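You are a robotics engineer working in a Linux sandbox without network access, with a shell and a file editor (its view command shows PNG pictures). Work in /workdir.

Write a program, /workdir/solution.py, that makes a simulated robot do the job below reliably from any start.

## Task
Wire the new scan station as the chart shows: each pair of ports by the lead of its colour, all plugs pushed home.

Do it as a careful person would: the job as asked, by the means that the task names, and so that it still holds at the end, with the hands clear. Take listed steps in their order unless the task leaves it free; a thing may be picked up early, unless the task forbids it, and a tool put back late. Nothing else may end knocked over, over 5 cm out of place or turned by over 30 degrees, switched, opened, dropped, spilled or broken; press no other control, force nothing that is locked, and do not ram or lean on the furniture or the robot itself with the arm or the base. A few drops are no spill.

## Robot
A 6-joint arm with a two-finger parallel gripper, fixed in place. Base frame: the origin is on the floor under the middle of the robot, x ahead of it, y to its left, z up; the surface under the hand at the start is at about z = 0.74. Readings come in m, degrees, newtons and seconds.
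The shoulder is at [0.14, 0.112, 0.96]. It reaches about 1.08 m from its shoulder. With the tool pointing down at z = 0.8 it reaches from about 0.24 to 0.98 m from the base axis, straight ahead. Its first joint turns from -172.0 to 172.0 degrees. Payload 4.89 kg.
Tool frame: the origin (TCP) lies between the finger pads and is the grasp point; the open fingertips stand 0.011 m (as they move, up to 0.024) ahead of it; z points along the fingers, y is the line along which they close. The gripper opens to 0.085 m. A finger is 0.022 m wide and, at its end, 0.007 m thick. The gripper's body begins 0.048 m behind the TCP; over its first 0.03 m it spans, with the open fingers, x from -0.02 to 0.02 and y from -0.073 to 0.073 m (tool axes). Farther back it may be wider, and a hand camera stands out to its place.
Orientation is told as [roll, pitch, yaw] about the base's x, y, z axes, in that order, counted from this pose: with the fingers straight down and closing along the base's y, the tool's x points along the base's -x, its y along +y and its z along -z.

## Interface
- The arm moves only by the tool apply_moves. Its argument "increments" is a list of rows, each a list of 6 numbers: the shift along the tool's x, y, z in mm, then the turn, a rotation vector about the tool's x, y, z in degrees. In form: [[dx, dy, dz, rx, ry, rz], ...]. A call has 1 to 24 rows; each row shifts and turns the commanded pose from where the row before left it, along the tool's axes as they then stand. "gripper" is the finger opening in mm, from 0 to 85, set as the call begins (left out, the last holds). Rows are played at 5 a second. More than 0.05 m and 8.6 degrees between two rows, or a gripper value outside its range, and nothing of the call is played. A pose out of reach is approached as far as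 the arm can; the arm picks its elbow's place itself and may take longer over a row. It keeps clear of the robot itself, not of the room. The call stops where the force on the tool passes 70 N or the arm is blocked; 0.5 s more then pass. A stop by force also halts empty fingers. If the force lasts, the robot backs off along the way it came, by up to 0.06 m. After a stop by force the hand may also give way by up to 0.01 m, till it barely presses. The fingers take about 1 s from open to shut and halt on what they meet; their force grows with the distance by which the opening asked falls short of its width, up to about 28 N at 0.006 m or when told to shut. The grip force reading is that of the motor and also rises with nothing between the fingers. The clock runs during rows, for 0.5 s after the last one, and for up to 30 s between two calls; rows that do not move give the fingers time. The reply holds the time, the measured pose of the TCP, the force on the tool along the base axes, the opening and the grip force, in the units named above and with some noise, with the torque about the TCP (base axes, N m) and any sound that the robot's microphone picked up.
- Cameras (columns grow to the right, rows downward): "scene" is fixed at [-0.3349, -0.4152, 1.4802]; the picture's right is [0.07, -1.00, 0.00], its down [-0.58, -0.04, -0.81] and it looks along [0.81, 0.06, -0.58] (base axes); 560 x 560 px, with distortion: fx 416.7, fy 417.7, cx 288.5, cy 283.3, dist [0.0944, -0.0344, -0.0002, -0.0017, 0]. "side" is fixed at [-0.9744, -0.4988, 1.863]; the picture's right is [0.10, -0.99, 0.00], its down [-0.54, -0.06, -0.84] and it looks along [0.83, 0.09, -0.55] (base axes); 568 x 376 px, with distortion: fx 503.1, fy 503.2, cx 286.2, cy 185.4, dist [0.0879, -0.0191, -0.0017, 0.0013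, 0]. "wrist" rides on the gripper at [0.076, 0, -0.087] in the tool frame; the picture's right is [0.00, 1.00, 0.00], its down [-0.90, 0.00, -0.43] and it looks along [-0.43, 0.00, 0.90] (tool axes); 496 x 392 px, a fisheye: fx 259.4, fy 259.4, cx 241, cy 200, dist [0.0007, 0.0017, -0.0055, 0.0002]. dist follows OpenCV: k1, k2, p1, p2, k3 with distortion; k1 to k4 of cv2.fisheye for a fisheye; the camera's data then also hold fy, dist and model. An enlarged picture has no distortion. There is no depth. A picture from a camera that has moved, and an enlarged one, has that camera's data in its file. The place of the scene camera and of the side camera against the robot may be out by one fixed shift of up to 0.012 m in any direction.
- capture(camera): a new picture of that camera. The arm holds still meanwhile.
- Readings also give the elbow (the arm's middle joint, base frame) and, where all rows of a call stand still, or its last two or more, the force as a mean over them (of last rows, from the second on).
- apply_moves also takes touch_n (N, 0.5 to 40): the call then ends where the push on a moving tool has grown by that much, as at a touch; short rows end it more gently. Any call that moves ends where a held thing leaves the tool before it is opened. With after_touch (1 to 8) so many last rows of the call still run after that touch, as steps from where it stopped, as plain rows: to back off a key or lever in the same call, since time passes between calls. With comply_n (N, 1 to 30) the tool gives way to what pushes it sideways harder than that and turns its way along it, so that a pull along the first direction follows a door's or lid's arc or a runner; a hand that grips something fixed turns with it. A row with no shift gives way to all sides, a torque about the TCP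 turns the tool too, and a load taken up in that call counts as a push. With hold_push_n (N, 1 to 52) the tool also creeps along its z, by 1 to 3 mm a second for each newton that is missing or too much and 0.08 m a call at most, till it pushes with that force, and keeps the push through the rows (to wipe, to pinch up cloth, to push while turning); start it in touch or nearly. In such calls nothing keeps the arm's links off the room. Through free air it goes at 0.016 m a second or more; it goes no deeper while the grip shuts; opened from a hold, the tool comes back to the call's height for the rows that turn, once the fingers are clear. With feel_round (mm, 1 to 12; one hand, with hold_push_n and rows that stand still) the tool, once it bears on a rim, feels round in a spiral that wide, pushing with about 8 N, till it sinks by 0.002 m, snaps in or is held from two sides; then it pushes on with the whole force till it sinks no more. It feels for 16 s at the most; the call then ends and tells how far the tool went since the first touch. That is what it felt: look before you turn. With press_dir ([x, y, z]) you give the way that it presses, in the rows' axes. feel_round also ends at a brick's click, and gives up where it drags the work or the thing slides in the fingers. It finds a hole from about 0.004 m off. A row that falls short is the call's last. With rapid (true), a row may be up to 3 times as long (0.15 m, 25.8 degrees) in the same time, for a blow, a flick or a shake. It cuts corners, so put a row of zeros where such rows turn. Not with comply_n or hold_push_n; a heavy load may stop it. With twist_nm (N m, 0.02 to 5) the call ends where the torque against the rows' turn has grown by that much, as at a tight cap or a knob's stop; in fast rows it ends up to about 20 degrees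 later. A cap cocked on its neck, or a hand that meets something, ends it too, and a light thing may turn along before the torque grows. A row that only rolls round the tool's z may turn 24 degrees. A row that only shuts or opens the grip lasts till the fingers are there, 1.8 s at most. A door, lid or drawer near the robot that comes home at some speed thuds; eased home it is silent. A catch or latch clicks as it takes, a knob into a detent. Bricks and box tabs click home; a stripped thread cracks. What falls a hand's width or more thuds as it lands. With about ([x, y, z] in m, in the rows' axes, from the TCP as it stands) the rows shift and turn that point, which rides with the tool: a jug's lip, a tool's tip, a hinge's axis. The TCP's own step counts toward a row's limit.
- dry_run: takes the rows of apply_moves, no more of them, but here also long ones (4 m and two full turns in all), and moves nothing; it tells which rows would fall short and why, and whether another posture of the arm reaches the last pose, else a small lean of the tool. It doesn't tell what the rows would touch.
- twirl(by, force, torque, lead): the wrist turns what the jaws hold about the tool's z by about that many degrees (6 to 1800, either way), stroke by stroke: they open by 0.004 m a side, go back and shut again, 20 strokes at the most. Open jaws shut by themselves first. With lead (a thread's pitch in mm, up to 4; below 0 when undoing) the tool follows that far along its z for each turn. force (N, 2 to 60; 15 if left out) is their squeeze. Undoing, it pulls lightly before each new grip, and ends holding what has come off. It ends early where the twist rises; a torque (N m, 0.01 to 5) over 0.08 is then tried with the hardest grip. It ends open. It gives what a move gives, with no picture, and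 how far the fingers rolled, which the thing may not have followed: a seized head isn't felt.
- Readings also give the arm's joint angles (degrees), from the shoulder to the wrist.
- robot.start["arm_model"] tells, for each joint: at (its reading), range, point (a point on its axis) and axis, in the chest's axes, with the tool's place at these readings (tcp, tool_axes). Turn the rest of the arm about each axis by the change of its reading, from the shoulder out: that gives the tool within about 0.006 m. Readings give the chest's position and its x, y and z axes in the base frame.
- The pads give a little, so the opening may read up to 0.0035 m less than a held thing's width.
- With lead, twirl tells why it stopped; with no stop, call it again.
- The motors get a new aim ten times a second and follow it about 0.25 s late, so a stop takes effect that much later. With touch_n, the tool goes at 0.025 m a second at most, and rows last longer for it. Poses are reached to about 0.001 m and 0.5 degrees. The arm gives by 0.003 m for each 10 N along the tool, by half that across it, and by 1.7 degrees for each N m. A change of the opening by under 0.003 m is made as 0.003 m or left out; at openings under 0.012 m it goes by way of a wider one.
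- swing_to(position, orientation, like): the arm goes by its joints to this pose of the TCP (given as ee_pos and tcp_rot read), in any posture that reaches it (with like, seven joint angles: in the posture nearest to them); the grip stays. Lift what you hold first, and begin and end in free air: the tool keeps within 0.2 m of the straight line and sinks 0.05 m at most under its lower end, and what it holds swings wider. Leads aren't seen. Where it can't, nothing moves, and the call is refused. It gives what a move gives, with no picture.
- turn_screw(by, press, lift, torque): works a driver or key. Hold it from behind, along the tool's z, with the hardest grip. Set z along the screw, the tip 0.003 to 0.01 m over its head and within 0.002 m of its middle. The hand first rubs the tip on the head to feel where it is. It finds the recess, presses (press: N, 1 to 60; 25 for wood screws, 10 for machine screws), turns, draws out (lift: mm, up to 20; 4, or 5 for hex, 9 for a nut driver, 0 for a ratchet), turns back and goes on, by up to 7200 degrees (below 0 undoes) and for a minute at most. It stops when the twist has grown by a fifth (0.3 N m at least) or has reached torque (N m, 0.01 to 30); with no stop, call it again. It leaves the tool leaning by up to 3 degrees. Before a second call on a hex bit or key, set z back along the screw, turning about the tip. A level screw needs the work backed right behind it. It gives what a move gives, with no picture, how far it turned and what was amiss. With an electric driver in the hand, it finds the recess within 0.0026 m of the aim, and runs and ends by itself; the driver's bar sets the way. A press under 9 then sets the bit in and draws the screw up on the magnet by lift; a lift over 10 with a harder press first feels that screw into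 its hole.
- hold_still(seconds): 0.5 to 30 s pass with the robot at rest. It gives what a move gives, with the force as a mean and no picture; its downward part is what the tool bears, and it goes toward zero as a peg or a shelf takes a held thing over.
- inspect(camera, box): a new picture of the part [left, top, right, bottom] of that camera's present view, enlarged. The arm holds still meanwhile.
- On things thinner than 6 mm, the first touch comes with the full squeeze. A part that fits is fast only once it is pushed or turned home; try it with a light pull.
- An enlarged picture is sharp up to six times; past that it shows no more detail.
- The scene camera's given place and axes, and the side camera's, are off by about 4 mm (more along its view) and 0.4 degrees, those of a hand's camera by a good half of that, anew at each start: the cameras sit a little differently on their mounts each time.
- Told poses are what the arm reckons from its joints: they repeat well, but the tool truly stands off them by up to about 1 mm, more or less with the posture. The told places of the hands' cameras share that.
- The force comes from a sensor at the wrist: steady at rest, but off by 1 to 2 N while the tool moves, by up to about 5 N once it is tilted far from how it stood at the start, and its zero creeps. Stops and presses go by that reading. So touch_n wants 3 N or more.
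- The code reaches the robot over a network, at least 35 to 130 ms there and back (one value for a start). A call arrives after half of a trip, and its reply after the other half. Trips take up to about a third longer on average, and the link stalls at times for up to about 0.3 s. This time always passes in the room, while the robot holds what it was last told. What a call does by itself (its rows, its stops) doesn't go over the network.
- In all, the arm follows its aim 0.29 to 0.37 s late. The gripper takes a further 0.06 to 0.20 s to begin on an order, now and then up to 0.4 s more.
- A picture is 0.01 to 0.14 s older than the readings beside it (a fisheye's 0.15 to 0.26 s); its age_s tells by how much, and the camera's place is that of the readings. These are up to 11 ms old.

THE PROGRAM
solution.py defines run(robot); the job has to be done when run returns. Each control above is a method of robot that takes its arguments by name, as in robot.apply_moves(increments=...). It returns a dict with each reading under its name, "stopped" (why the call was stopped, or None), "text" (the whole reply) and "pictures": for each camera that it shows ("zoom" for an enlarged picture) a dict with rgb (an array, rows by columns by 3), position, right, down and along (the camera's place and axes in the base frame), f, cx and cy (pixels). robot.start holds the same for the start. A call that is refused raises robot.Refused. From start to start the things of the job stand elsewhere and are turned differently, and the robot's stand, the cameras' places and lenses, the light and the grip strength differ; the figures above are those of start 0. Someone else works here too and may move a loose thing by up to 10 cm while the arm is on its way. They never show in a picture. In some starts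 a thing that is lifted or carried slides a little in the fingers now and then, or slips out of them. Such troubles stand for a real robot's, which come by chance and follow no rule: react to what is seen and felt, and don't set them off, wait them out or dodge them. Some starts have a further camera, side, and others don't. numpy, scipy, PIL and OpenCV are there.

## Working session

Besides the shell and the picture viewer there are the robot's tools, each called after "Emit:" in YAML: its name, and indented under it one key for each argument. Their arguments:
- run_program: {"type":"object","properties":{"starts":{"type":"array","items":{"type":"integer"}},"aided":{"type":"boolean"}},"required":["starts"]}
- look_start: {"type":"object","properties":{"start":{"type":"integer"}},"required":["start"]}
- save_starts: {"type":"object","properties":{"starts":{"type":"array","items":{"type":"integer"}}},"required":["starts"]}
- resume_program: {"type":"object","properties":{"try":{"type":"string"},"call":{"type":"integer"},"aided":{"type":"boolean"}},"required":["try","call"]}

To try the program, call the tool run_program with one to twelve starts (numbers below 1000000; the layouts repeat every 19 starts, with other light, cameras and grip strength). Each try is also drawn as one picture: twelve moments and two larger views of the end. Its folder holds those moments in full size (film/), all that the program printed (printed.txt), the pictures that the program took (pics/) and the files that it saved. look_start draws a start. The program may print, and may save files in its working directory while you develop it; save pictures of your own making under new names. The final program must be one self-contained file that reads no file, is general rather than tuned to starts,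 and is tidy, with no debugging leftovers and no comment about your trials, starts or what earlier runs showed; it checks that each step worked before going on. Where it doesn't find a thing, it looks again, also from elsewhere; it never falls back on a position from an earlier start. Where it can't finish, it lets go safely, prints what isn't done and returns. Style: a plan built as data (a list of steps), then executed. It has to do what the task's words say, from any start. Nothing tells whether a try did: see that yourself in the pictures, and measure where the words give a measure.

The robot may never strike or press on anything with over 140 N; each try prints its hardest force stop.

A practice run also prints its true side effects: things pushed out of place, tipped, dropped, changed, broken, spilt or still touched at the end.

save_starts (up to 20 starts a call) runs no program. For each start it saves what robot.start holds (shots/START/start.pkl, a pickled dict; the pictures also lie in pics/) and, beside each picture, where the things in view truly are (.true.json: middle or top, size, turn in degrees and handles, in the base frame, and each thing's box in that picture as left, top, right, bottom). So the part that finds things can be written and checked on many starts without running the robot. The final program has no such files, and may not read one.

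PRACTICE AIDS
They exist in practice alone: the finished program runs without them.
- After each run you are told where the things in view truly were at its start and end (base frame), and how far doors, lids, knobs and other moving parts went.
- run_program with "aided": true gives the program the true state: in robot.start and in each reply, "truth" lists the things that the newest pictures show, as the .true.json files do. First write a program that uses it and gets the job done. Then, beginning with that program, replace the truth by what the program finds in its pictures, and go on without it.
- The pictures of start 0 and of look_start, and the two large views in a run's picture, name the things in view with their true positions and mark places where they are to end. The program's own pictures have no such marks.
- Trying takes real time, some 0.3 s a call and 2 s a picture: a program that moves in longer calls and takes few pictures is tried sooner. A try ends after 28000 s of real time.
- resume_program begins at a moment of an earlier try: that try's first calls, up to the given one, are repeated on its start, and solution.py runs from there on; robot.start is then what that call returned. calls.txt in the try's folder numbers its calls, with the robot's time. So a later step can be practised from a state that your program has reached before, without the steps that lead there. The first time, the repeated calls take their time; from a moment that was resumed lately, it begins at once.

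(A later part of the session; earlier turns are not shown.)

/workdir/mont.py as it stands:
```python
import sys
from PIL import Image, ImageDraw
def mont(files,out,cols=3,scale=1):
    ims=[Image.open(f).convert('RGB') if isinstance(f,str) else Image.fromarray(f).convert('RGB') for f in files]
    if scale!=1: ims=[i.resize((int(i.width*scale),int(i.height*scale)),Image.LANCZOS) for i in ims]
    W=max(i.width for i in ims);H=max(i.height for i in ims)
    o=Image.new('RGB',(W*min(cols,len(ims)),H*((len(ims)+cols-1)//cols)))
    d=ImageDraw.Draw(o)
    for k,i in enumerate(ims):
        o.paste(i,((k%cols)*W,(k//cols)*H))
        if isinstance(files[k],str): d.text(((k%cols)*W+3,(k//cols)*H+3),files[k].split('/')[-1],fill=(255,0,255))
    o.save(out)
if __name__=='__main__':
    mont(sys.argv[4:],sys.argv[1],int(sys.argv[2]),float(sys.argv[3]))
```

Emit:
run_program:
  starts: [0,14,15,8]

```text
start 0: the program ran to its end; ended at 536 s after 338 calls; force stops 0; side effects: none; picture: runs/009_start0/film.png
truly, at the start (base frame, m): black lead middle [0.766, 0.007, 0.743]; black plug middle [0.89, -0.04, 0.746], turned -128.0 degrees; black plug middle [0.841, -0.103, 0.746], turned -128.0 degrees; blue lead middle [0.649, -0.04, 0.742]; blue plug middle [0.726, -0.149, 0.745], turned -162.0 degrees; blue plug middle [0.65, -0.173, 0.745], turned -162.0 degrees; red lead middle [0.467, -0.255, 0.745]; red plug middle [0.591, -0.331, 0.746], turned -129.0 degrees; red plug middle [0.514, -0.364, 0.746], turned -130.0 degrees; green lead middle [0.42, -0.225, 0.742]; green plug middle [0.551, -0.25, 0.745], turned -119.0 degrees; green plug middle [0.514, -0.321, 0.745], turned -118.0 degrees; yellow lead middle [0.374, -0.353, 0.743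]; yellow plug middle [0.453, -0.458, 0.747], turned -159.0 degrees; yellow plug middle [0.382, -0.491, 0.747], turned -162.0 degrees; white lead middle [0.186, -0.532, 0.742]
truly, at the end (base frame, m): black lead middle [0.723, -0.093, 0.76]; black plug middle [0.863, -0.128, 0.78], turned -135.0 degrees; black plug middle [0.762, -0.229, 0.78], turned -135.0 degrees; blue lead middle [0.66, -0.175, 0.761]; blue plug middle [0.828, -0.163, 0.78], turned -135.0 degrees; blue plug middle [0.645, -0.345, 0.78], turned -135.0 degrees; red lead middle [0.615, -0.199, 0.759]; red plug middle [0.731, -0.26, 0.78], turned -135.0 degrees; red plug middle [0.675, -0.316, 0.78], turned -135.0 degrees; green lead middle [0.485, -0.294, 0.751]; green plug middle [0.586, -0.405, 0.78], turned -135.0 degrees; green plug middle [0.531, -0.373, 0.745], turned -119.0 degrees; yellow lead middle [0.442, -0.373, 0.758]; yellow plug middle [0.557, -0.436, 0.78], turned -135.0 degrees; yellow plug middle [0.498, -0.496, 0.78], turned -135.0 degrees; white lead middle [0.431, -0.444, 0.769]
'black', 'PRINTER DC', 0.05)]
[c286 t452] == black POWER A [-352.   -47.     6.5]
[c288 t455]  spots black [0.92, 0.92]
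[c288 t455]  above [-351.99  -46.97    6.5 ] [96.6  0.   0. ] 1.0 moved [0.01 0.03 0.  ]
[c288 t455]  room 12.0 -0.07
[c288 t455]  tug 19 2 [ 0. 15.  0.] 11.77
[c291 t461]  landed True [ 0.75 -0.52  0.52]
[c292 t463]  cord 3.2
[c297 t470]  spots black [0.91, 0.91]
[c297 t470]  above [-364.46  -48.77    6.5 ] [95.7  0.   0. ] 1.0 moved [ 2.42 -0.07 -0.  ]
[c297 t470]  room 12.0 10.76
[c299 t473]  close [-364.69  -48.64    6.41] [95.7 -0.2 -0.2] 1.0
[c301 t476]  landed True [-0.12  0.41  0.13]
[c302 t478]  grip 13.2 [-2.6  -0.03 21.71]
[c304 t482]  held [-0.03 -0.5  -0.1 ] [ 0.1  0.6 -0. ] 1.0
[c304 t482]  port True [0.1  0.   0.09]
[c308 t488]  push 3.34 [-1.41 -5.38  1.4 ] set()
[c309 t490]  push 5.7 [ -0.2  -11.53   2.7 ] set()
[c310 t492]  push 10.8 [ -1.89 -13.08   2.4 ] {'snap'}
[c311 t493]  ease 10.83 [-2.26 -2.83  0.5 ] {'snap'}
[c313 t496] == black PRINTER DC [-431.   -57.     6.5]
[c315 t499]  spots black [0.88]
[c315 t499]  above [-429.48  -54.74    6.5 ] [116.1   0.    0. ] 1.0 moved [1.52 2.26 0.  ]
[c315 t499]  room 12.0 16.04
[c317 t502]  close [-429.93  -55.02    6.36] [116.2   0.1  -0.3] 1.0
[c319 t506]  landed True [-0.13  0.29 -0.09]
[c320 t508]  grip 12.7 [-2.88  0.04 21.44]
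[c322 t511]  held [ 0.33 -0.98  0.14] [0.2 0.1 0.1] 1.0
[c322 t511]  port True [0.21 0.   0.07]
[c325 t516]  push 3.2 [ 0.57 -4.67  1.7 ] set()
[c326 t517]  push 6.28 [  2.49 -11.66   2.5 ] set()
[c327 t519]  push 10.63 [  2.7  -12.58   1.3 ] {'snap'}
[c328 t520]  ease 10.7 [ 0.5 -4.6  1.1] {'snap'}
[c329 t522]  ease 10.67 [-0.07  0.07 -2.5 ] {'snap'}
[c333 t527]  in port PRINTER DC [-0.08  0.76  0.  ] [90.   0.6  0. ] 0.97
[c333 t527]  in port POWER A [0.03 1.27 0.  ] [90.4 -0.9 -0. ] 0.87
[c333 t527]  in port PRINTER USB [-0.03  0.4   0.  ] [91.1  2.8  0. ] 1.0
[c333 t527]  in port POWER B [0.1 0.8 0. ] [89.6  0.6 -0. ] 0.83
[c335 t530]  in port TERMINAL 1 [-0.74  0.68  0.  ] [89.7  1.2 -0. ] 0.74
[c335 t530]  in port TERMINAL DC [-0.47  0.81  0.  ] [90.  1. -0.] 0.84
[c335 t530]  in port TERMINAL 3 [-0.18  0.71  0.  ] [90. -0. -0.] 0.83
[c335 t530]  in port TERMINAL LAN [-0.13  0.64  0.  ] [90.   0.7 -0. ] 0.8
[c335 t530]  in port TERMINAL 2 [-0.2  0.6  0. ] [90.4 -0.1 -0. ] 0.99
[c337 t533]  in port NETWORK LAN [0.11 0.76 0.  ] [89.8 -1.1  0. ] 0.99
[c337 t533]  in port SCALE USB [-0.65  0.55  0.  ] [89.4 -0.1  0. ] 0.99
Not plugged: SCANNER USB

start 14: the program ran to its end; ended at 532 s after 314 calls; force stops 0; side effects: none; picture: runs/009_start14/film.png
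truly, at the start (base frame, m): black lead middle [0.799, -0.118, 0.743]; black plug middle [0.907, -0.197, 0.746], turned -144.0 degrees; black plug middle [0.842, -0.244, 0.746], turned -144.0 degrees; blue lead middle [0.653, -0.229, 0.742]; blue plug middle [0.774, -0.283, 0.745], turned -132.0 degrees; blue plug middle [0.721, -0.343, 0.745], turned -130.0 degrees; red lead middle [0.672, -0.316, 0.743]; red plug middle [0.788, -0.378, 0.746], turned -135.0 degrees; red plug middle [0.732, -0.435, 0.746], turned -134.0 degrees; green lead middle [0.568, -0.337, 0.742]; green plug middle [0.668, -0.426, 0.745], turned -149.0 degrees; green plug middle [0.6, -0.467, 0.745], turned -149.0 degrees; yellow lead middle [0.458, -0.483, 0.743]; yellow plug middle [0.528, -0.599, 0.747], turned -166.0 degrees; yellow plug middle [0.45, -0.618, 0.747], turned -166.0 degrees; white lead middle [0.286, -0.691, 0.742]
truly, at the end (base frame, m): black lead middle [0.794, -0.235, 0.759]; black plug middle [0.934, -0.269, 0.78], turned -135.0 degrees; black plug middle [0.833, -0.37, 0.78], turned -135.0 degrees; blue lead middle [0.728, -0.318, 0.76]; blue plug middle [0.898, -0.304, 0.78], turned -135.0 degrees; blue plug middle [0.715, -0.486, 0.78], turned -135.0 degrees; red lead middle [0.68, -0.346, 0.758]; red plug middle [0.802, -0.401, 0.78], turned -135.0 degrees; red plug middle [0.746, -0.457, 0.78], turned -135.0 degrees; green lead middle [0.489, -0.573, 0.766]; green plug middle [0.656, -0.546, 0.779], turned -135.0 degrees; green plug middle [0.5, -0.702, 0.78], turned -135.0 degrees; yellow lead middle [0.504, -0.523, 0.756]; yellow plug middle [0.628, -0.577, 0.78], turned -135.0 degrees; yellow plug middle [0.568, -0.636, 0.78], turned -135.0 degrees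; white lead middle [0.499, -0.587, 0.769]
94 [  1.28 -12.59   2.6 ] set()
[c261 t442]  push 10.71 [  2.13 -13.29   0.9 ] {'snap'}
[c262 t443]  ease 10.75 [ 0.28 -3.82  0.5 ] {'snap'}
[c270 t455]  spots white [0.98, 0.97]
[c270 t455] order [('white', 'TERMINAL 2', 0.18), ('white', 'SCALE USB', 0.34)]
[c270 t455] == white TERMINAL 2 [334.  -61.    5.5]
[c272 t457]  spots white [0.98, 0.98]
[c272 t457]  above [333.94 -60.94   5.5 ] [105.4   0.    0. ] 1.0 moved [-0.06  0.06  0.  ]
[c272 t457]  room 12.0 16.08
[c274 t460]  close [333.81 -61.4    5.48] [105.4   0.3   0.1] 1.0
[c276 t464]  landed True [ 0.54 -0.56  0.05]
[c277 t466]  grip 18.0 [-3.52  0.42 22.65]
[c280 t472]  held [0.17 0.36 0.13] [ 0.2 -0.3  0. ] 1.0
[c280 t472]  port True [-0.02  0.    0.17]
[c284 t479]  push 2.68 [ 0.85 -6.51 -0.1 ] set()
[c285 t481]  push 5.14 [ -0.42 -13.58   1.  ] set()
[c286 t482]  push 9.39 [  0.08 -16.33   0.4 ] {'snap'}
[c287 t484]  ease 9.36 [-0.07 -3.32 -1.7 ] {'snap'}
[c289 t488] == white SCALE USB [410.  -39.    5.5]
[c291 t491]  spots white [0.91]
[c291 t491]  above [338.53 -68.9    5.5 ] [33.8  0.   0. ] 0.76 moved [-71.47 -29.9    0.  ]
[c291 t491]  room 12.0 11.25
[c293 t495]  close [338.6  -68.8    5.49] [33.8  0.6  0. ] 1.0
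[c295 t499]  landed True [0.73 0.01 0.5 ]
[c296 t501]  grip 18.0 [-2.27  0.48 22.82]
[c298 t506]  held [-0.13  0.18 -0.05] [-0.9 -0.1 -0.2] 0.94
[c298 t506]  port True [-0.09  0.   -0.29]
[c302 t512]  push 2.18 [ 1.35 -6.58  0.7 ] set()
[c303 t514]  push 5.1 [  0.29 -14.85   1.6 ] set()
[c304 t516]  push 8.99 [ -0.42 -17.11   2.3 ] {'snap'}
[c305 t517]  ease 8.97 [ 0.57 -1.41 -0.8 ] {'snap'}
[c309 t523]  in port SCANNER USB [-0.19  2.84  0.  ] [90.   0.2  0. ] 0.88
[c309 t523]  in port NETWORK LAN [-0.05 -0.79  0.  ] [90.9  0.1  0. ] 0.99
[c309 t523]  in port SCALE USB [-0.65  0.39  0.  ] [88.9 -0.1  0. ] 0.97
[c311 t526]  in port TERMINAL 1 [-0.69 -0.78  0.  ] [89.8  1.5 -0. ] 0.96
[c311 t526]  in port TERMINAL DC [-0.37  0.66  0.  ] [90.3  0.1  0. ] 0.83
[c311 t526]  in port TERMINAL 3 [-0.35 -0.36  0.  ] [89.7  1.1 -0. ] 0.84
[c311 t526]  in port TERMINAL LAN [-0.76 -0.2   0.  ] [90.2 -0.8 -0. ] 0.8
[c311 t526]  in port TERMINAL 2 [-0.18  0.43  0.  ] [90.4  0.   0. ] 0.99
[c313 t529]  in port PRINTER DC [-0.5   0.76  0.  ] [90.3  0.9  0. ] 0.98
[c313 t529]  in port POWER A [-0.36  1.01  0.  ] [90.  -0.2  0. ] 0.77
[c313 t529]  in port PRINTER USB [-0.67  0.37  0.  ] [90.8  0.2  0. ] 0.99
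[c313 t529]  in port POWER B [-0.47  0.63  0.  ] [89.5  0.1 -0. ] 0.83
All plugs are home.

start 15: the program ran to its end; ended at 443 s after 281 calls; force stops 0; side effects: none; picture: runs/009_start15/film.png
truly, at the start (base frame, m): black lead middle [0.071, 0.771, 0.743]; black plug middle [0.191, 0.828, 0.746], turned -82.0 degrees; black plug middle [0.202, 0.749, 0.746], turned -82.0 degrees; blue lead middle [0.174, 0.543, 0.743]; blue plug middle [0.248, 0.653, 0.745], turned -51.0 degrees; blue plug middle [0.298, 0.59, 0.746], turned -51.0 degrees; red lead middle [0.286, 0.578, 0.743]; red plug middle [0.347, 0.697, 0.746], turned -44.0 degrees; red plug middle [0.404, 0.641, 0.746], turned -44.0 degrees; green lead middle [0.432, 0.361, 0.742]; green plug middle [0.443, 0.494, 0.745], turned -22.0 degrees; green plug middle [0.517, 0.463, 0.745], turned -22.0 degrees; yellow lead middle [0.509, 0.247, 0.743]; yellow plug middle [0.512, 0.382, 0.747], turned -18.0 degrees; yellow plug middle [0.588, 0.357, 0.747], turned -18.0 degrees; white lead middle [0.608, 0.143, 0.742]
truly, at the end (base frame, m): black lead middle [0.196, 0.692, 0.759]; black plug middle [0.234, 0.828, 0.78], turned -45.0 degrees; black plug middle [0.335, 0.727, 0.78], turned -45.0 degrees; blue lead middle [0.281, 0.624, 0.762]; blue plug middle [0.269, 0.792, 0.78], turned -45.0 degrees; blue plug middle [0.451, 0.61, 0.78], turned -45.0 degrees; red lead middle [0.311, 0.574, 0.758]; red plug middle [0.366, 0.696, 0.78], turned -45.0 degrees; red plug middle [0.422, 0.64, 0.78], turned -45.0 degrees; green lead middle [0.507, 0.39, 0.761]; green plug middle [0.511, 0.55, 0.78], turned -45.0 degrees; green plug middle [0.667, 0.394, 0.78], turned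 -45.0 degrees; yellow lead middle [0.478, 0.407, 0.756]; yellow plug middle [0.541, 0.521, 0.78], turned -45.0 degrees; yellow plug middle [0.601, 0.462, 0.78], turned -45.0 degrees; white lead middle [0.55, 0.392, 0.766]
[ 1.84 -6.93  0.7 ] set()
[c228 t356]  push 13.01 [ 2.13 -7.64  0.  ] {'snap'}
[c229 t357]  ease 13.09 [ 0.71 -0.42 -1.1 ] {'snap'}
[c237 t368]  spots white [0.94, 0.94]
[c237 t368] order [('white', 'TERMINAL 2', 0.14), ('white', 'SCALE USB', 0.19)]
[c237 t368] == white TERMINAL 2 [ 332.  -116.     5.5]
[c239 t373]  spots white [0.93, 0.92]
[c239 t373]  above [ 332.96 -116.35    5.5 ] [102.3   0.    0. ] 1.0 moved [ 0.96 -0.35  0.  ]
[c239 t373]  room 12.0 34.82
[c241 t375]  close [ 332.59 -116.83    5.5 ] [102.4   0.3   0.1] 1.0
[c243 t379]  landed True [0.   0.2  0.19]
[c244 t381]  grip 18.0 [-2.58 -0.03 22.72]
[c247 t387]  held [-0.36  0.22 -0.14] [ 0.2 -0.2  0.1] 1.0
[c247 t387]  port True [-0.09  0.   -0.47]
[c251 t393]  push 2.57 [-0.35 -8.7   1.9 ] set()
[c252 t395]  push 7.73 [-1.55 -8.49  0.2 ] {'snap'}
[c253 t396]  ease 7.71 [-2.54 -4.39 -1.2 ] {'snap'}
[c254 t398]  ease 7.75 [-1.98 -1.56 -1.2 ] {'snap'}
[c256 t401] == white SCALE USB [ 410.  -100.     5.5]
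[c258 t405]  spots white [0.94]
[c258 t405]  above [ 330.07 -111.19    5.5 ] [23.2  0.   0. ] 0.81 moved [-79.93 -11.19   0.  ]
[c258 t405]  room 12.0 13.74
[c260 t409]  close [ 329.98 -111.17    5.46] [23.3  0.5  0. ] 1.0
[c262 t412]  landed True [ 0.78 -0.11  0.18]
[c263 t414]  grip 18.0 [-2.19  0.33 22.54]
[c265 t419]  held [0.07 0.06 0.11] [-0.7 -0.6 -0.3] 0.97
[c265 t419]  port True [0.03 0.   0.31]
[c269 t425]  push 3.0 [-0.56 -6.51  0.2 ] set()
[c270 t426]  push 5.25 [  1.64 -12.94   1.9 ] set()
[c271 t428]  push 9.74 [  0.08 -15.77  -0.6 ] {'snap'}
[c272 t430]  ease 9.76 [ 0.64 -0.78 -1.5 ] {'snap'}
[c276 t435]  in port SCANNER USB [-0.2   4.56  0.  ] [90.1  0.1  0. ] 0.78
[c276 t435]  in port NETWORK LAN [-0.13  0.11  0.  ] [90.3 -0.3 -0. ] 1.0
[c276 t435]  in port SCALE USB [-0.35  0.67  0.  ] [89.6 -0.2  0. ] 0.99
[c278 t438]  in port TERMINAL 1 [-0.52  0.5   0.  ] [90.1  1.6  0. ] 0.83
[c278 t438]  in port TERMINAL DC [-0.21  0.61  0.  ] [90.6  0.8  0. ] 0.82
[c278 t438]  in port TERMINAL 3 [-0.16  0.54  0.  ] [90.2  0.1  0. ] 0.85
[c278 t438]  in port TERMINAL LAN [-0.16 -0.83  0.  ] [90.  -0.3 -0. ] 0.8
[c278 t438]  in port TERMINAL 2 [ 1.6  -0.75  0.  ] [95.5  0.   0. ] 1.0
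[c280 t440]  in port PRINTER DC [-0.61  0.59  0.  ] [90.4  0.8  0. ] 0.98
[c280 t440]  in port POWER A [-0.54  0.82  0.  ] [90.3 -0.1 -0. ] 0.73
[c280 t440]  in port PRINTER USB [-0.83  0.33  0.  ] [90.8  0.5  0. ] 1.0
[c280 t440]  in port POWER B [-0.58  0.69  0.  ] [89.7  0.5 -0. ] 0.83
All plugs are home.

start 8: the program ran to its end; ended at 677 s after 384 calls; force stops 0; side effects: none; picture: runs/009_start8/film.png
truly, at the start (base frame, m): black lead middle [0.571, -0.067, 0.742]; black plug middle [0.646, -0.177, 0.746], turned -163.0 degrees; black plug middle [0.569, -0.2, 0.746], turned -163.0 degrees; blue lead middle [0.586, -0.159, 0.744]; blue plug middle [0.694, -0.238, 0.745], turned -148.0 degrees; blue plug middle [0.626, -0.279, 0.745], turned -148.0 degrees; red lead middle [0.454, -0.277, 0.743]; red plug middle [0.573, -0.335, 0.746], turned -133.0 degrees; red plug middle [0.519, -0.393, 0.746], turned -133.0 degrees; green lead middle [0.409, -0.381, 0.742]; green plug middle [0.498, -0.481, 0.745], turned -156.0 degrees; green plug middle [0.424, -0.513, 0.745], turned -156.0 degrees; yellow lead middle [0.287, -0.519, 0.743]; yellow plug middle [0.408, -0.579, 0.747], turned -134.0 degrees; yellow plug middle [0.353, -0.637, 0.747], turned -134.0 degrees; white lead middle [0.226, -0.454, 0.743]
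truly, at the end (base frame, m): black lead middle [0.688, -0.2, 0.76]; black plug middle [0.828, -0.234, 0.78], turned -135.0 degrees; black plug middle [0.727, -0.335, 0.78], turned -135.0 degrees; blue lead middle [0.62, -0.286, 0.762]; blue plug middle [0.792, -0.269, 0.78], turned -135.0 degrees; blue plug middle [0.61, -0.451, 0.78], turned -135.0 degrees; red lead middle [0.584, -0.302, 0.758]; red plug middle [0.696, -0.366, 0.78], turned -135.0 degrees; red plug middle [0.64, -0.422, 0.78], turned -135.0 degrees; green lead middle [0.39, -0.507, 0.759]; green plug middle [0.55, -0.511, 0.78], turned -135.0 degrees; green plug middle [0.394, -0.667, 0.78], turned -135.0 degrees; yellow lead middle [0.436, -0.489, 0.765]; yellow plug middle [0.522, -0.542, 0.779], turned -135.0 degrees; yellow plug middle [0.463, -0.601, 0.78], turned -135.0 degrees; white lead middle [0.396, -0.548, 0.772]
 -7.57  2.5 ] set()
[c331 t585]  push 5.17 [  0.27 -14.43   4.1 ] set()
[c332 t587]  push 9.59 [  1.76 -16.48   2.7 ] {'snap'}
[c333 t588]  ease 9.61 [-0.28 -0.57  0.2 ] {'snap'}
[c335 t592] == green SCANNER USB [ 133.  -101.     5.5]
[c337 t594]  spots green [0.9]
[c337 t594]  above [ 133.27 -100.82    5.5 ] [70.2  0.   0. ] 0.99 moved [0.27 0.18 0.  ]
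[c337 t594]  room 28.0 0.1
[c339 t597]  close [ 133.43 -100.63    5.49] [70.1 -0.4  0.2] 1.0
[c341 t601]  landed True [ 0.04 -0.16 -0.01]
[c342 t603]  grip 18.1 [-1.89  0.32 26.12]
[c344 t607]  held [0.18 0.6  0.16] [-0.6  0.   0.2] 1.0
[c344 t607]  port True [0.12 0.   0.04]
[c348 t614]  push 2.83 [-0.36 -7.14  3.3 ] set()
[c349 t616]  push 5.29 [ -3.05 -16.33   3.9 ] set()
[c350 t618]  push 9.46 [ -2.35 -18.6    4.  ] {'snap'}
[c351 t619]  ease 9.45 [-0.43 -1.27  1.9 ] {'snap'}
[c359 t631]  spots white [0.93]
[c359 t631] order [('white', 'SCALE USB', 0.0)]
[c359 t631] == white SCALE USB [ 272.  -180.     5.5]
[c361 t635]  spots white [0.96]
[c361 t635]  above [ 271.39 -179.68    5.5 ] [13.6  0.   0. ] 0.97 moved [-0.61  0.32  0.  ]
[c361 t635]  room 12.0 32.84
[c363 t640]  close [ 272.19 -179.61    5.52] [13.6  0.5 -0. ] 1.0
[c365 t644]  landed True [ 0.06  0.74 -0.49]
[c366 t646]  grip 18.1 [-2.83 -0.8  21.82]
[c368 t651]  held [-0.43  0.29 -0.12] [-1.2 -0.4 -0.3] 0.97
[c368 t651]  port True [ 0.18  0.   -0.31]
[c372 t657]  push 2.12 [ 1.48 -7.71  0.6 ] set()
[c373 t659]  push 4.62 [  1.69 -15.27   0.9 ] set()
[c374 t661]  push 8.72 [  0.55 -18.1    2.7 ] {'snap'}
[c375 t662]  ease 8.77 [ 2.33 -2.48  0.3 ] {'snap'}
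[c379 t668]  in port SCANNER USB [-0.06  4.5   0.  ] [89.6 -0.   0. ] 0.82
[c379 t668]  in port NETWORK LAN [-0.34  0.12  0.  ] [89.7 -1.1  0. ] 1.0
[c379 t668]  in port SCALE USB [-0.69  0.41  0.  ] [88.9 -0.   0. ] 0.98
[c381 t671]  in port TERMINAL 1 [-0.49  0.6   0.  ] [90.5  1.4  0. ] 0.82
[c381 t671]  in port TERMINAL DC [-0.19  0.77  0.  ] [89.8 -0.1  0. ] 0.83
[c381 t671]  in port TERMINAL 3 [-0.09  0.68  0.  ] [89.8  0.4 -0. ] 0.85
[c381 t671]  in port TERMINAL LAN [-0.61  0.17  0.  ] [89.6 -0.8  0. ] 0.78
[c381 t671]  in port TERMINAL 2 [-0.01  0.54  0.  ] [90.4 -0.2 -0. ] 0.99
[c383 t674]  in port PRINTER DC [-0.44  0.58  0.  ] [90.5  0.5  0. ] 0.96
[c383 t674]  in port POWER A [-0.5   0.93  0.  ] [90.5 -0.5 -0. ] 0.84
[c383 t674]  in port PRINTER USB [-0.68  0.35  0.  ] [90.7  0.8  0. ] 0.98
[c383 t674]  in port POWER B [-0.58  0.78  0.  ] [89.5  0.5 -0. ] 0.83
All plugs are home.
```

```bash
cd /workdir; for s in 0 14 15 8; do echo "#### $s"; grep -v "push\|ease\|in port\| port \|landed\| grip \| close" runs/009_start$s/printed.txt | cut -c1-330 | grep -v "spots" | head -90; done 2>&1 | head -230
```

```text
#### 0
[c2 t5] rough 0.49
[c20 t26] station [ 624.57 -386.32  739.32] -135.08 fix [ 0.6   0.16 -3.62] [0.17 0.07 0.42] rot [5, 4, 4, 6, 5, 6, 3, 2]
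[c22 t28] chart margin 85.68 worst 49.21
[c22 t28] chart [('black', 'PRINTER DC', 'POWER A'), ('blue', 'PRINTER USB', 'TERMINAL 1'), ('red', 'POWER B', 'TERMINAL DC'), ('green', 'TERMINAL 3', 'SCANNER USB'), ('yellow', 'TERMINAL LAN', 'NETWORK LAN'), ('white', 'TERMINAL 2', 'SCALE USB')]
[c28 t36] order [('blue', 'PRINTER USB', 0.0), ('red', 'POWER B', 0.05), ('blue', 'TERMINAL 1', 0.05), ('red', 'TERMINAL DC', 0.07), ('yellow', 'TERMINAL LAN', 0.0), ('yellow', 'NETWORK LAN', 0.0), ('green', 'TERMINAL 3', 0.09), ('green', 'SCANNER USB', 2.46), ('black', 'POWER A', 0.83), ('black', 'PRINTER DC', 0.0), ('white', '
[c28 t36] == blue PRINTER USB [-238.   -97.     5.5]
[c30 t41]  above [-238.14  -95.46    5.5 ] [63.1  0.   0. ] 1.0 moved [-0.14  1.54  0.  ]
[c30 t41]  room 12.0 34.17
[c37 t53]  held [-0.7  -0.85 -0.3 ] [0.2 0.2 0. ] 1.0
[c47 t69] == red POWER B [-15.  -62.    6.5]
[c49 t72]  above [-14.27 -61.81   6.5 ] [96.2  0.   0. ] 1.0 moved [0.73 0.19 0.  ]
[c49 t72]  room 12.0 29.86
[c56 t84]  held [ 0.36 -0.63  0.13] [-0.1  0.2 -0.1] 1.0
[c65 t98] == blue TERMINAL 1 [-167.  -133.     5.5]
[c67 t100]  above [-166.59 -131.84    5.5 ] [62.9  0.   0. ] 1.0 moved [0.41 1.16 0.  ]
[c67 t100]  room 28.0 -2.09
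[c67 t100]  tug 24 2 [ 0. 30.  0.] 12.36
[c71 t108]  cord 3.2
[c76 t117]  above [-189.03 -118.46    5.5 ] [60.8  0.   0. ] 1.0 moved [ 4.27 -0.28 -0.  ]
[c76 t117]  room 12.0 10.99
[c83 t129]  held [-0.06 -0.9   0.  ] [-0.1 -0.2 -0.1] 1.0
[c98 t152] order [('red', 'TERMINAL DC', 0.14), ('yellow', 'TERMINAL LAN', 0.0), ('yellow', 'NETWORK LAN', 0.0), ('green', 'TERMINAL 3', 0.1), ('green', 'SCANNER USB', 2.44), ('black', 'POWER A', 0.83), ('black', 'PRINTER DC', 0.0), ('white', 'TERMINAL 2', 0.13), ('white', 'SCALE USB', 0.16)]
[c98 t152] == red TERMINAL DC [ 69.  -93.    6.5]
[c100 t156]  above [ 68.35 -92.7    6.5 ] [68.5  0.   0. ] 0.99 moved [-0.65  0.3   0.  ]
[c100 t156]  room 12.0 11.8
[c107 t169]  held [-0.09 -0.87  0.02] [ 0.1 -0.6 -0.1] 1.0
[c123 t192] order [('yellow', 'TERMINAL LAN', 0.0), ('yellow', 'NETWORK LAN', 0.0), ('green', 'TERMINAL 3', 0.14), ('green', 'SCANNER USB', 2.58), ('black', 'POWER A', 0.86), ('black', 'PRINTER DC', 0.0), ('white', 'TERMINAL 2', 0.13), ('white', 'SCALE USB', 0.16)]
[c123 t192] == yellow TERMINAL LAN [172. -72.   7.]
[c125 t196]  above [173.26 -71.65   7.  ] [66.  0.  0.] 1.0 moved [1.26 0.35 0.  ]
[c125 t196]  room 12.0 28.9
[c132 t208]  held [-0.15 -0.86  0.01] [-0.2 -0.7  0.1] 1.0
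[c141 t222] == yellow NETWORK LAN [245. -99.   7.]
[c143 t225]  above [246.13 -98.3    7.  ] [63.3  0.   0. ] 1.0 moved [1.13 0.7  0.  ]
[c143 t225]  room 12.0 38.9
[c150 t237]  held [ 0.05 -0.72  0.08] [-0.1 -0.2  0. ] 1.0
[c167 t262] order [('green', 'TERMINAL 3', 0.17), ('green', 'SCANNER USB', 2.46), ('black', 'POWER A', 0.54), ('black', 'PRINTER DC', 0.0), ('white', 'TERMINAL 2', 0.11), ('white', 'SCALE USB', 0.13)]
[c167 t262] == green TERMINAL 3 [ -42.  -148.     5.5]
[c169 t266]  above [ -42.26 -147.74    5.5 ] [106.   0.   0.] 1.0 moved [-0.26  0.26  0.  ]
[c169 t266]  room 12.0 10.57
[c176 t278]  held [ 0.64 -0.47  0.23] [-0.  -0.1 -0.2] 1.0
[c186 t294] == green SCANNER USB [  34.  -124.     5.5]
[c188 t295]  above [ 58.08 -75.15   5.5 ] [105.3   0.    0. ] 0.99 moved [24.08 48.85  0.  ]
[c188 t295]  room 20.0 -9.18
[c194 t304] order [('green', 'SCANNER USB', 4.25), ('black', 'POWER A', 0.86), ('black', 'PRINTER DC', 0.0), ('white', 'TERMINAL 2', 0.13), ('white', 'SCALE USB', 0.16)]
[c194 t304] == green SCANNER USB [ 58.  -76.    5.5]
[c196 t308]  above [ 58.42 -74.46   5.5 ] [105.4   0.    0. ] 0.97 moved [0.42 1.54 0.  ]
[c196 t308]  room 20.0 -7.46
[c202 t316] order [('green', 'SCANNER USB', 4.25), ('black', 'POWER A', 0.66), ('black', 'PRINTER DC', 0.01), ('white', 'TERMINAL 2', 0.11), ('white', 'SCALE USB', 0.19)]
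[c202 t316] == green SCANNER USB [ 58.  -76.    5.5]
[c204 t320]  above [ 57.6  -75.45   5.5 ] [105.6   0.    0. ] 1.0 moved [-0.4   0.55  0.  ]
[c204 t320]  room 20.0 -8.19
[c210 t328] order [('green', 'SCANNER USB', 4.03), ('black', 'POWER A', 0.86), ('black', 'PRINTER DC', 0.0), ('white', 'TERMINAL 2', 0.13), ('white', 'SCALE USB', 0.16)]
[c210 t328] == green SCANNER USB [ 58.  -77.    5.5]
[c212 t332]  above [ 57.96 -75.1    5.5 ] [105.5   0.    0. ] 1.0 moved [-0.04  1.9   0.  ]
[c212 t332]  room 20.0 -8.65
[c218 t340] order [('green', 'SCANNER USB', 4.3), ('black', 'POWER A', 0.86), ('black', 'PRINTER DC', 0.0), ('white', 'TERMINAL 2', 0.11), ('white', 'SCALE USB', 0.13)]
[c218 t340] == green SCANNER USB [ 57.  -76.    5.5]
[c220 t344]  above [ 57.73 -75.18   5.5 ] [105.5   0.    0. ] 1.0 moved [0.73 0.82 0.  ]
[c220 t344]  room 20.0 -8.49
[c226 t352] order [('green', 'SCANNER USB', 4.25), ('black', 'POWER A', 0.86), ('black', 'PRINTER DC', 0.0), ('white', 'TERMINAL 2', 0.13), ('white', 'SCALE USB', 0.16)]
[c226 t352] == green SCANNER USB [ 58.  -76.    5.5]
[c228 t356]  above [ 57.84 -75.18   5.5 ] [105.7   0.    0. ] 1.0 moved [-0.16  0.82  0.  ]
[c228 t356]  room 20.0 -8.46
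[c234 t364] order [('white', 'TERMINAL 2', 0.19), ('white', 'SCALE USB', 0.18), ('black', 'POWER A', 0.91), ('black', 'PRINTER DC', 0.05)]
[c234 t364] == white TERMINAL 2 [381.  -76.    5.5]
[c236 t369]  above [381.57 -76.16   5.5 ] [86.4  0.   0. ] 1.0 moved [ 0.57 -0.16  0.  ]
[c236 t369]  room 12.0 34.18
[c245 t385]  held [-0.17 -0.84 -0.06] [ 0.3 -0.3 -0.1] 1.0
[c254 t400] == white SCALE USB [460.  -81.    5.5]
Trying again: the white plug is not where it was.
[c256 t403] TROUBLE the white plug is not where it was
[c262 t411] order [('white', 'SCALE USB', 0.05), ('black', 'POWER A', 0.91), ('black', 'PRINTER DC', 0.05)]
[c262 t411] == white SCALE USB [ 325.  -107.     5.5]
[c264 t416]  above [ 325.26 -105.66    5.5 ] [25.1  0.   0. ] 0.97 moved [0.26 1.34 0.  ]
[c264 t416]  room 12.0 35.89
[c271 t430]  held [ 0.22 -0.62  0.19] [-0.7 -0.7 -0. ] 0.94
[c286 t452] order [('black', 'POWER A', 0.91), ('black', 'PRINTER DC', 0.05)]
[c286 t452] == black POWER A [-352.   -47.     6.5]
[c288 t455]  above [-351.99  -46.97    6.5 ] [96.6  0.   0. ] 1.0 moved [0.01 0.03 0.  ]
[c288 t455]  room 12.0 -0.07
[c288 t455]  tug 19 2 [ 0. 15.  0.] 11.77
[c292 t463]  cord 3.2
[c297 t470]  above [-364.46  -48.77    6.5 ] [95.7  0.   0. ] 1.0 moved [ 2.42 -0.07 -0.  ]
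[c297 t470]  room 12.0 10.76
[c304 t482]  held [-0.03 -0.5  -0.1 ] [ 0.1  0.6 -0. ] 1.0
[c313 t496] == black PRINTER DC [-431.   -57.     6.5]
[c315 t499]  above [-429.48  -54.74    6.5 ] [116.1   0.    0. ] 1.0 moved [1.52 2.26 0.  ]
[c315 t499]  room 12.0 16.04
[c322 t511]  held [ 0.33 -0.98  0.14] [0.2 0.1 0.1] 1.0
Not plugged: SCANNER USB
#### 14
[c2 t5] rough 0.51
[c20 t27] station [ 696.72 -526.62  739.77] -135.02 fix [-0.02 -0.18  1.58] [-0.23  0.12  0.09] rot [5, 4, 4, 6, 5, 6, 3, 2]
[c22 t29] chart margin 77.41 worst 49.28
[c22 t29] chart [('black', 'PRINTER DC', 'POWER A'), ('blue', 'PRINTER USB', 'TERMINAL 1'), ('red', 'POWER B', 'TERMINAL DC'), ('green', 'TERMINAL 3', 'SCANNER USB'), ('yellow', 'TERMINAL LAN', 'NETWORK LAN'), ('white', 'TERMINAL 2', 'SCALE USB')]
[c28 t38] order [('yellow', 'TERMINAL LAN', 0.0), ('yellow', 'NETWORK LAN', 0.0), ('green', 'TERMINAL 3', 0.2), ('green', 'SCANNER USB', 1.96), ('red', 'TERMINAL DC', 0.0), ('blue', 'TERMINAL 1', 0.55), ('blue', 'PRINTER USB', 0.05), ('red', 'POWER B', 0.0), ('black', 'POWER A', 0.33), ('black', 'PRINTER DC', 0.0), ('white', 'TE
[c28 t38] == yellow TERMINAL LAN [168. -69.   7.]
[c30 t43]  above [169.24 -68.86   7.  ] [59.  0.  0.] 1.0 moved [1.24 0.14 0.  ]
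[c30 t43]  room 12.0 22.67
[c37 t56]  held [0.31 0.21 0.34] [-0.2 -0.8 -0. ] 1.0
[c44 t68] == yellow NETWORK LAN [ 238. -110.    7.]
[c46 t71]  above [ 237.95 -109.88    7.  ] [58.9  0.   0. ] 1.0 moved [-0.05  0.12  0.  ]
[c46 t71]  room 12.0 38.51
[c53 t83]  held [0.21 0.48 0.1 ] [-0.3  0.2 -0. ] 1.0
[c68 t107] order [('green', 'TERMINAL 3', 0.24), ('green', 'SCANNER USB', 2.01), ('red', 'TERMINAL DC', 0.0), ('blue', 'TERMINAL 1', 0.55), ('blue', 'PRINTER USB', 0.05), ('red', 'POWER B', 0.0), ('black', 'POWER A', 0.33), ('black', 'PRINTER DC', 0.0), ('white', 'TERMINAL 2', 0.13), ('white', 'SCALE USB', 0.34)]
[c68 t107] == green TERMINAL 3 [-50.  -91.    5.5]
[c70 t111]  above [-51.41 -90.51   5.5 ] [76.1  0.   0. ] 1.0 moved [-1.41  0.49  0.  ]
[c70 t111]  room 12.0 6.43
[c77 t124]  held [-1.09  0.41 -0.1 ] [-0.1 -3.5  0. ] 0.96
[c86 t138] == green SCANNER USB [  27.  -110.     5.5]
[c88 t140]  above [ 52.93 -80.15   5.5 ] [96.6  0.   0. ] 1.0 moved [25.93 29.85  0.  ]
[c88 t140]  room 28.0 -4.87
[c88 t140]  tug 24 16 [-80.  60.   0.] 8.78
[c92 t149]  cord 2.0
[c97 t159]  above [  74.31 -148.56    5.5 ] [58.6  0.   0. ] 0.79 moved [71.75 17.98 -0.  ]
[c97 t159]  room 12.0 -10.77
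[c97 t159]  tug 24 4 [-60.  30.   0.] 16.03
[c101 t168]  cord 2.7
[c106 t178]  above [  64.69 -158.58    5.5 ] [44.3  0.   0. ] 0.86 moved [47.26 25.53 -0.  ]
[c106 t178]  room 28.0 -6.04
[c106 t178]  tug 24 2 [-40.  15.   0.] 16.9
[c110 t187]  cord 2.5
[c115 t197]  above [  45.4 -163.1    5.5] [50.  0.  0.] 1.0 moved [19.83 12.67 -0.  ]
[c115 t197]  room 12.0 4.56
[c122 t211]  held [0.73 0.27 0.23] [-0.3 -0.1 -0.1] 1.0
[c137 t235] order [('red', 'TERMINAL DC', 0.0), ('blue', 'TERMINAL 1', 0.55), ('blue', 'PRINTER USB', 0.05), ('red', 'POWER B', 0.0), ('black', 'POWER A', 0.31), ('black', 'PRINTER DC', 0.0), ('white', 'TERMINAL 2', 0.15), ('white', 'SCALE USB', 0.34)]
[c137 t235] == red TERMINAL DC [-89.  -39.    6.5]
[c139 t238]  above [-90.45 -38.44   6.5 ] [90.5  0.   0. ] 1.0 moved [-1.45  0.56  0.  ]
[c139 t238]  room 12.0 24.24
[c146 t249]  held [-0.3   0.2  -0.11] [ 0.1 -0.4  0. ] 1.0
[c155 t264] == blue TERMINAL 1 [-147.  -112.     5.5]
[c157 t266]  above [-147.14 -111.81    5.5 ] [95.1  0.   0. ] 1.0 moved [-0.14  0.19  0.  ]
[c157 t266]  room 20.0 -3.15
[c157 t266]  tug 19 2 [-60. -15.   0.] 11.62
[c161 t275]  cord 3.2
[c166 t283]  above [-127.06 -168.73    5.5 ] [94.6  0.   0. ] 1.0 moved [-0.21  1.51 -0.  ]
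[c166 t283]  room 12.0 6.13
[c173 t296]  held [0.16 0.51 0.11] [-0.1 -0.3 -0.1] 1.0
[c181 t309] == blue PRINTER USB [-227.  -116.     5.5]
[c183 t312]  above [-227.82 -113.68    5.5 ] [110.3   0.    0. ] 1.0 moved [-0.82  2.32  0.  ]
[c183 t312]  room 12.0 32.46
[c190 t324]  held [0.24 0.45 0.08] [0.2 0.2 0.5] 1.0
[c203 t345] order [('red', 'POWER B', 0.02), ('black', 'POWER A', 0.84), ('black', 'PRINTER DC', 0.0), ('white', 'TERMINAL 2', 0.18), ('white', 'SCALE USB', 0.33)]
[c203 t345] == red POWER B [-171.   -40.     6.5]
[c205 t349]  above [-169.67  -39.51    6.5 ] [97.1  0.   0. ] 1.0 moved [1.33 0.49 0.  ]
[c205 t349]  room 12.0 18.0
[c212 t360]  held [0.33 0.36 0.37] [-0.  -1.2 -0.1] 1.0
[c227 t384] order [('black', 'POWER A', 0.87), ('black', 'PRINTER DC', 0.0), ('white', 'TERMINAL 2', 0.18), ('white', 'SCALE USB', 0.34)]
[c227 t384] == black POWER A [-304.   -97.     6.5]
[c229 t388]  above [-302.8   -95.37    6.5 ] [81.  0.  0.] 1.0 moved [1.2  1.63 0.  ]
[c229 t388]  room 28.0 1.06
[c236 t401]  held [ 0.09 -0.12  0.09] [ 0.1 -0.   0.2] 0.95
[c246 t418] == black PRINTER DC [-382.   -83.     6.5]
[c248 t420]  above [-381.35  -81.72    6.5 ] [108.5   0.    0. ] 1.0 moved [0.65 1.28 0.  ]
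[c248 t420]  room 12.0 23.14
[c255 t432]  held [0.29 0.55 0.13] [0.2 0.1 0. ] 1.0
[c270 t455] order [('white', 'TERMINAL 2', 0.18), ('white', 'SCALE USB', 0.34)]
[c270 t455] == white TERMINAL 2 [334.  -61.    5.5]
[c272 t457]  above [333.94 -60.94   5.5 ] [105.4   0.    0. ] 1.0 moved [-0.06  0.06  0.  ]
[c272 t457]  room 12.0 16.08
[c280 t472]  held [0.17 0.36 0.13] [ 0.2 -0.3  0. ] 1.0
[c289 t488] == white SCALE USB [410.  -39.    5.5]
[c291 t491]  above [338.53 -68.9    5.5 ] [33.8  0.   0. ] 0.76 moved [-71.47 -29.9    0.  ]
[c291 t491]  room 12.0 11.25
[c298 t506]  held [-0.13  0.18 -0.05] [-0.9 -0.1 -0.2] 0.94
All plugs are home.
#### 15
[c2 t6] rough 0.47
[c20 t26] station [491.1  590.07 739.41] -45.04 fix [-0.96  0.63 -1.18] [0.11 0.2  0.12] rot [5, 4, 4, 6, 5, 6, 3, 2]
[c22 t28] chart margin 86.95 worst 53.16
[c22 t28] chart [('black', 'PRINTER DC', 'POWER A'), ('blue', 'PRINTER USB', 'TERMINAL 1'), ('red', 'POWER B', 'TERMINAL DC'), ('green', 'TERMINAL 3', 'SCANNER USB'), ('yellow', 'TERMINAL LAN', 'NETWORK LAN'), ('white', 'TERMINAL 2', 'SCALE USB')]
[c28 t36] order [('blue', 'PRINTER USB', 0.1), ('red', 'TERMINAL DC', 0.16), ('blue', 'TERMINAL 1', 0.22), ('red', 'POWER B', 0.09), ('black', 'PRINTER DC', 0.1), ('black', 'POWER A', 0.61), ('green', 'SCANNER USB', 0.0), ('green', 'TERMINAL 3', 0.0), ('yellow', 'TERMINAL LAN', 0.15), ('yellow', 'NETWORK LAN', 0.63), ('white', '
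[c28 t36] == blue PRINTER USB [-216.  -127.     5.5]
[c30 t40]  above [-216.51 -126.74    5.5 ] [83.5  0.   0. ] 1.0 moved [-0.51  0.26  0.  ]
[c30 t40]  room 12.0 10.34
[c37 t52]  held [0.01 0.3  0.02] [ 0.4 -0.1  0.1] 1.0
[c45 t65] == red TERMINAL DC [-97.  -25.    6.5]
[c47 t68]  above [-97.7  -25.51   6.5 ] [90.6  0.   0. ] 1.0 moved [-0.7  -0.51  0.  ]
[c47 t68]  room 12.0 11.65
[c54 t78]  held [0.02 0.14 0.04] [-0.2 -0.2 -0. ] 1.0
[c63 t93] == blue TERMINAL 1 [-137.  -136.     5.5]
[c65 t95]  above [-138.58 -132.77    5.5 ] [67.8  0.   0. ] 1.0 moved [-1.58  3.23  0.  ]
[c65 t95]  room 12.0 6.98
[c72 t107]  held [-0.22  0.26 -0.08] [-0.5 -0.1 -0. ] 1.0
[c87 t130] order [('red', 'POWER B', 0.09), ('black', 'PRINTER DC', 0.1), ('black', 'POWER A', 0.78), ('green', 'SCANNER USB', 0.0), ('green', 'TERMINAL 3', 0.0), ('yellow', 'TERMINAL LAN', 0.13), ('yellow', 'NETWORK LAN', 0.7), ('white', 'TERMINAL 2', 0.13), ('white', 'SCALE USB', 0.18)]
[c87 t130] == red POWER B [-178.   -26.     6.5]
[c89 t134]  above [-177.67  -25.97    6.5 ] [90.2  0.   0. ] 1.0 moved [0.33 0.03 0.  ]
[c89 t134]  room 12.0 12.29
[c96 t145]  held [-0.18  0.26 -0.01] [ 0.1 -0.7  0. ] 1.0
[c111 t167] order [('black', 'PRINTER DC', 0.1), ('black', 'POWER A', 0.85), ('green', 'SCANNER USB', 0.0), ('green', 'TERMINAL 3', 0.0), ('yellow', 'TERMINAL LAN', 0.13), ('yellow', 'NETWORK LAN', 0.7), ('white', 'TERMINAL 2', 0.13), ('white', 'SCALE USB', 0.18)]
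[c111 t167] == black PRINTER DC [-381.   -45.     6.5]
[c113 t172]  above [-380.76  -43.57    6.5 ] [53.3  0.   0. ] 1.0 moved [0.24 1.43 0.  ]
[c113 t172]  room 12.0 5.47
[c120 t184]  held [ 0.05  0.3  -0.01] [-0.4  0.3 -0.1] 1.0
[c130 t200] == black POWER A [-317.   -92.     6.5]
[c132 t202]  above [-313.91  -91.66    6.5 ] [65.8  0.   0. ] 1.0 moved [3.09 0.34 0.  ]
[c132 t202]  room 12.0 3.78
[c139 t213]  held [-0.1   0.21 -0.15] [-0.2  0.7 -0. ] 0.93
[c154 t236] order [('green', 'SCANNER USB', 0.0), ('green', 'TERMINAL 3', 0.0), ('yellow', 'TERMINAL LAN', 0.13), ('yellow', 'NETWORK LAN', 0.68), ('white', 'TERMINAL 2', 0.13), ('white', 'SCALE USB', 0.19)]
[c154 t236] == green SCANNER USB [108.  -71.    5.5]
[c156 t239]  above [107.68 -70.83   5.5 ] [113.   0.   0.] 0.98 moved [-0.32  0.17  0.  ]
[c156 t239]  room 12.0 28.74
[c163 t251]  held [0.35 0.25 0.2 ] [-0.1 -0.3 -0. ] 1.0
[c173 t267] == green TERMINAL 3 [  35.  -102.     5.5]
[c175 t270]  above [  34.7  -100.11    5.5 ] [125.1   0.    0. ] 0.97 moved [-0.3   1.89  0.  ]
[c175 t270]  room 12.0 34.12
[c182 t282]  held [0.59 0.53 0.14] [0.1 0.4 0.3] 1.0
[c197 t305] order [('yellow', 'TERMINAL LAN', 0.09), ('yellow', 'NETWORK LAN', 0.7), ('white', 'TERMINAL 2', 0.12), ('white', 'SCALE USB', 0.19)]
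[c197 t305] == yellow TERMINAL LAN [ 162. -134.    7.]
[c199 t309]  above [ 162.01 -133.23    7.  ] [116.6   0.    0. ] 0.99 moved [0.01 0.77 0.  ]
[c199 t309]  room 12.0 23.0
[c207 t322]  held [-0.03  0.15  0.01] [ 0.2 -0.2  0.1] 1.0
[c214 t334] == yellow NETWORK LAN [233. -97.   7.]
[c216 t336]  above [235.63 -89.47   7.  ] [72.3  0.   0. ] 1.0 moved [2.63 7.53 0.  ]
[c216 t336]  room 28.0 -10.49
[c224 t348]  held [0.76 0.16 0.42] [-0.4 -0.4  0.3] 1.0
[c237 t368] order [('white', 'TERMINAL 2', 0.14), ('white', 'SCALE USB', 0.19)]
[c237 t368] == white TERMINAL 2 [ 332.  -116.     5.5]
[c239 t373]  above [ 332.96 -116.35    5.5 ] [102.3   0.    0. ] 1.0 moved [ 0.96 -0.35  0.  ]
[c239 t373]  room 12.0 34.82
[c247 t387]  held [-0.36  0.22 -0.14] [ 0.2 -0.2  0.1] 1.0
[c256 t401] == white SCALE USB [ 410.  -100.     5.5]
[c258 t405]  above [ 330.07 -111.19    5.5 ] [23.2  0.   0. ] 0.81 moved [-79.93 -11.19   0.  ]
[c258 t405]  room 12.0 13.74
[c265 t419]  held [0.07 0.06 0.11] [-0.7 -0.6 -0.3] 0.97
All plugs are home.
#### 8
[c2 t5] rough 0.49
[c20 t28] station [ 590.65 -490.65  739.83] -134.96 fix [ 0.89 -1.99 -2.66] [-0.01 -0.18 -0.2 ] rot [5, 4, 4, 6, 5, 6, 3, 2]
```

```bash
cd /workdir; python3 sv.py runs/009_start0
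```

```text
[[24, 26, 28], [94, 96, 98], [119, 121, 123], [163, 165, 167], [190, 192, 194], [198, 200, 202], [206, 208, 210], [214, 216, 218], [222, 224, 226], [230, 232, 234], [258, 260, 262], [282, 284, 286]]
```

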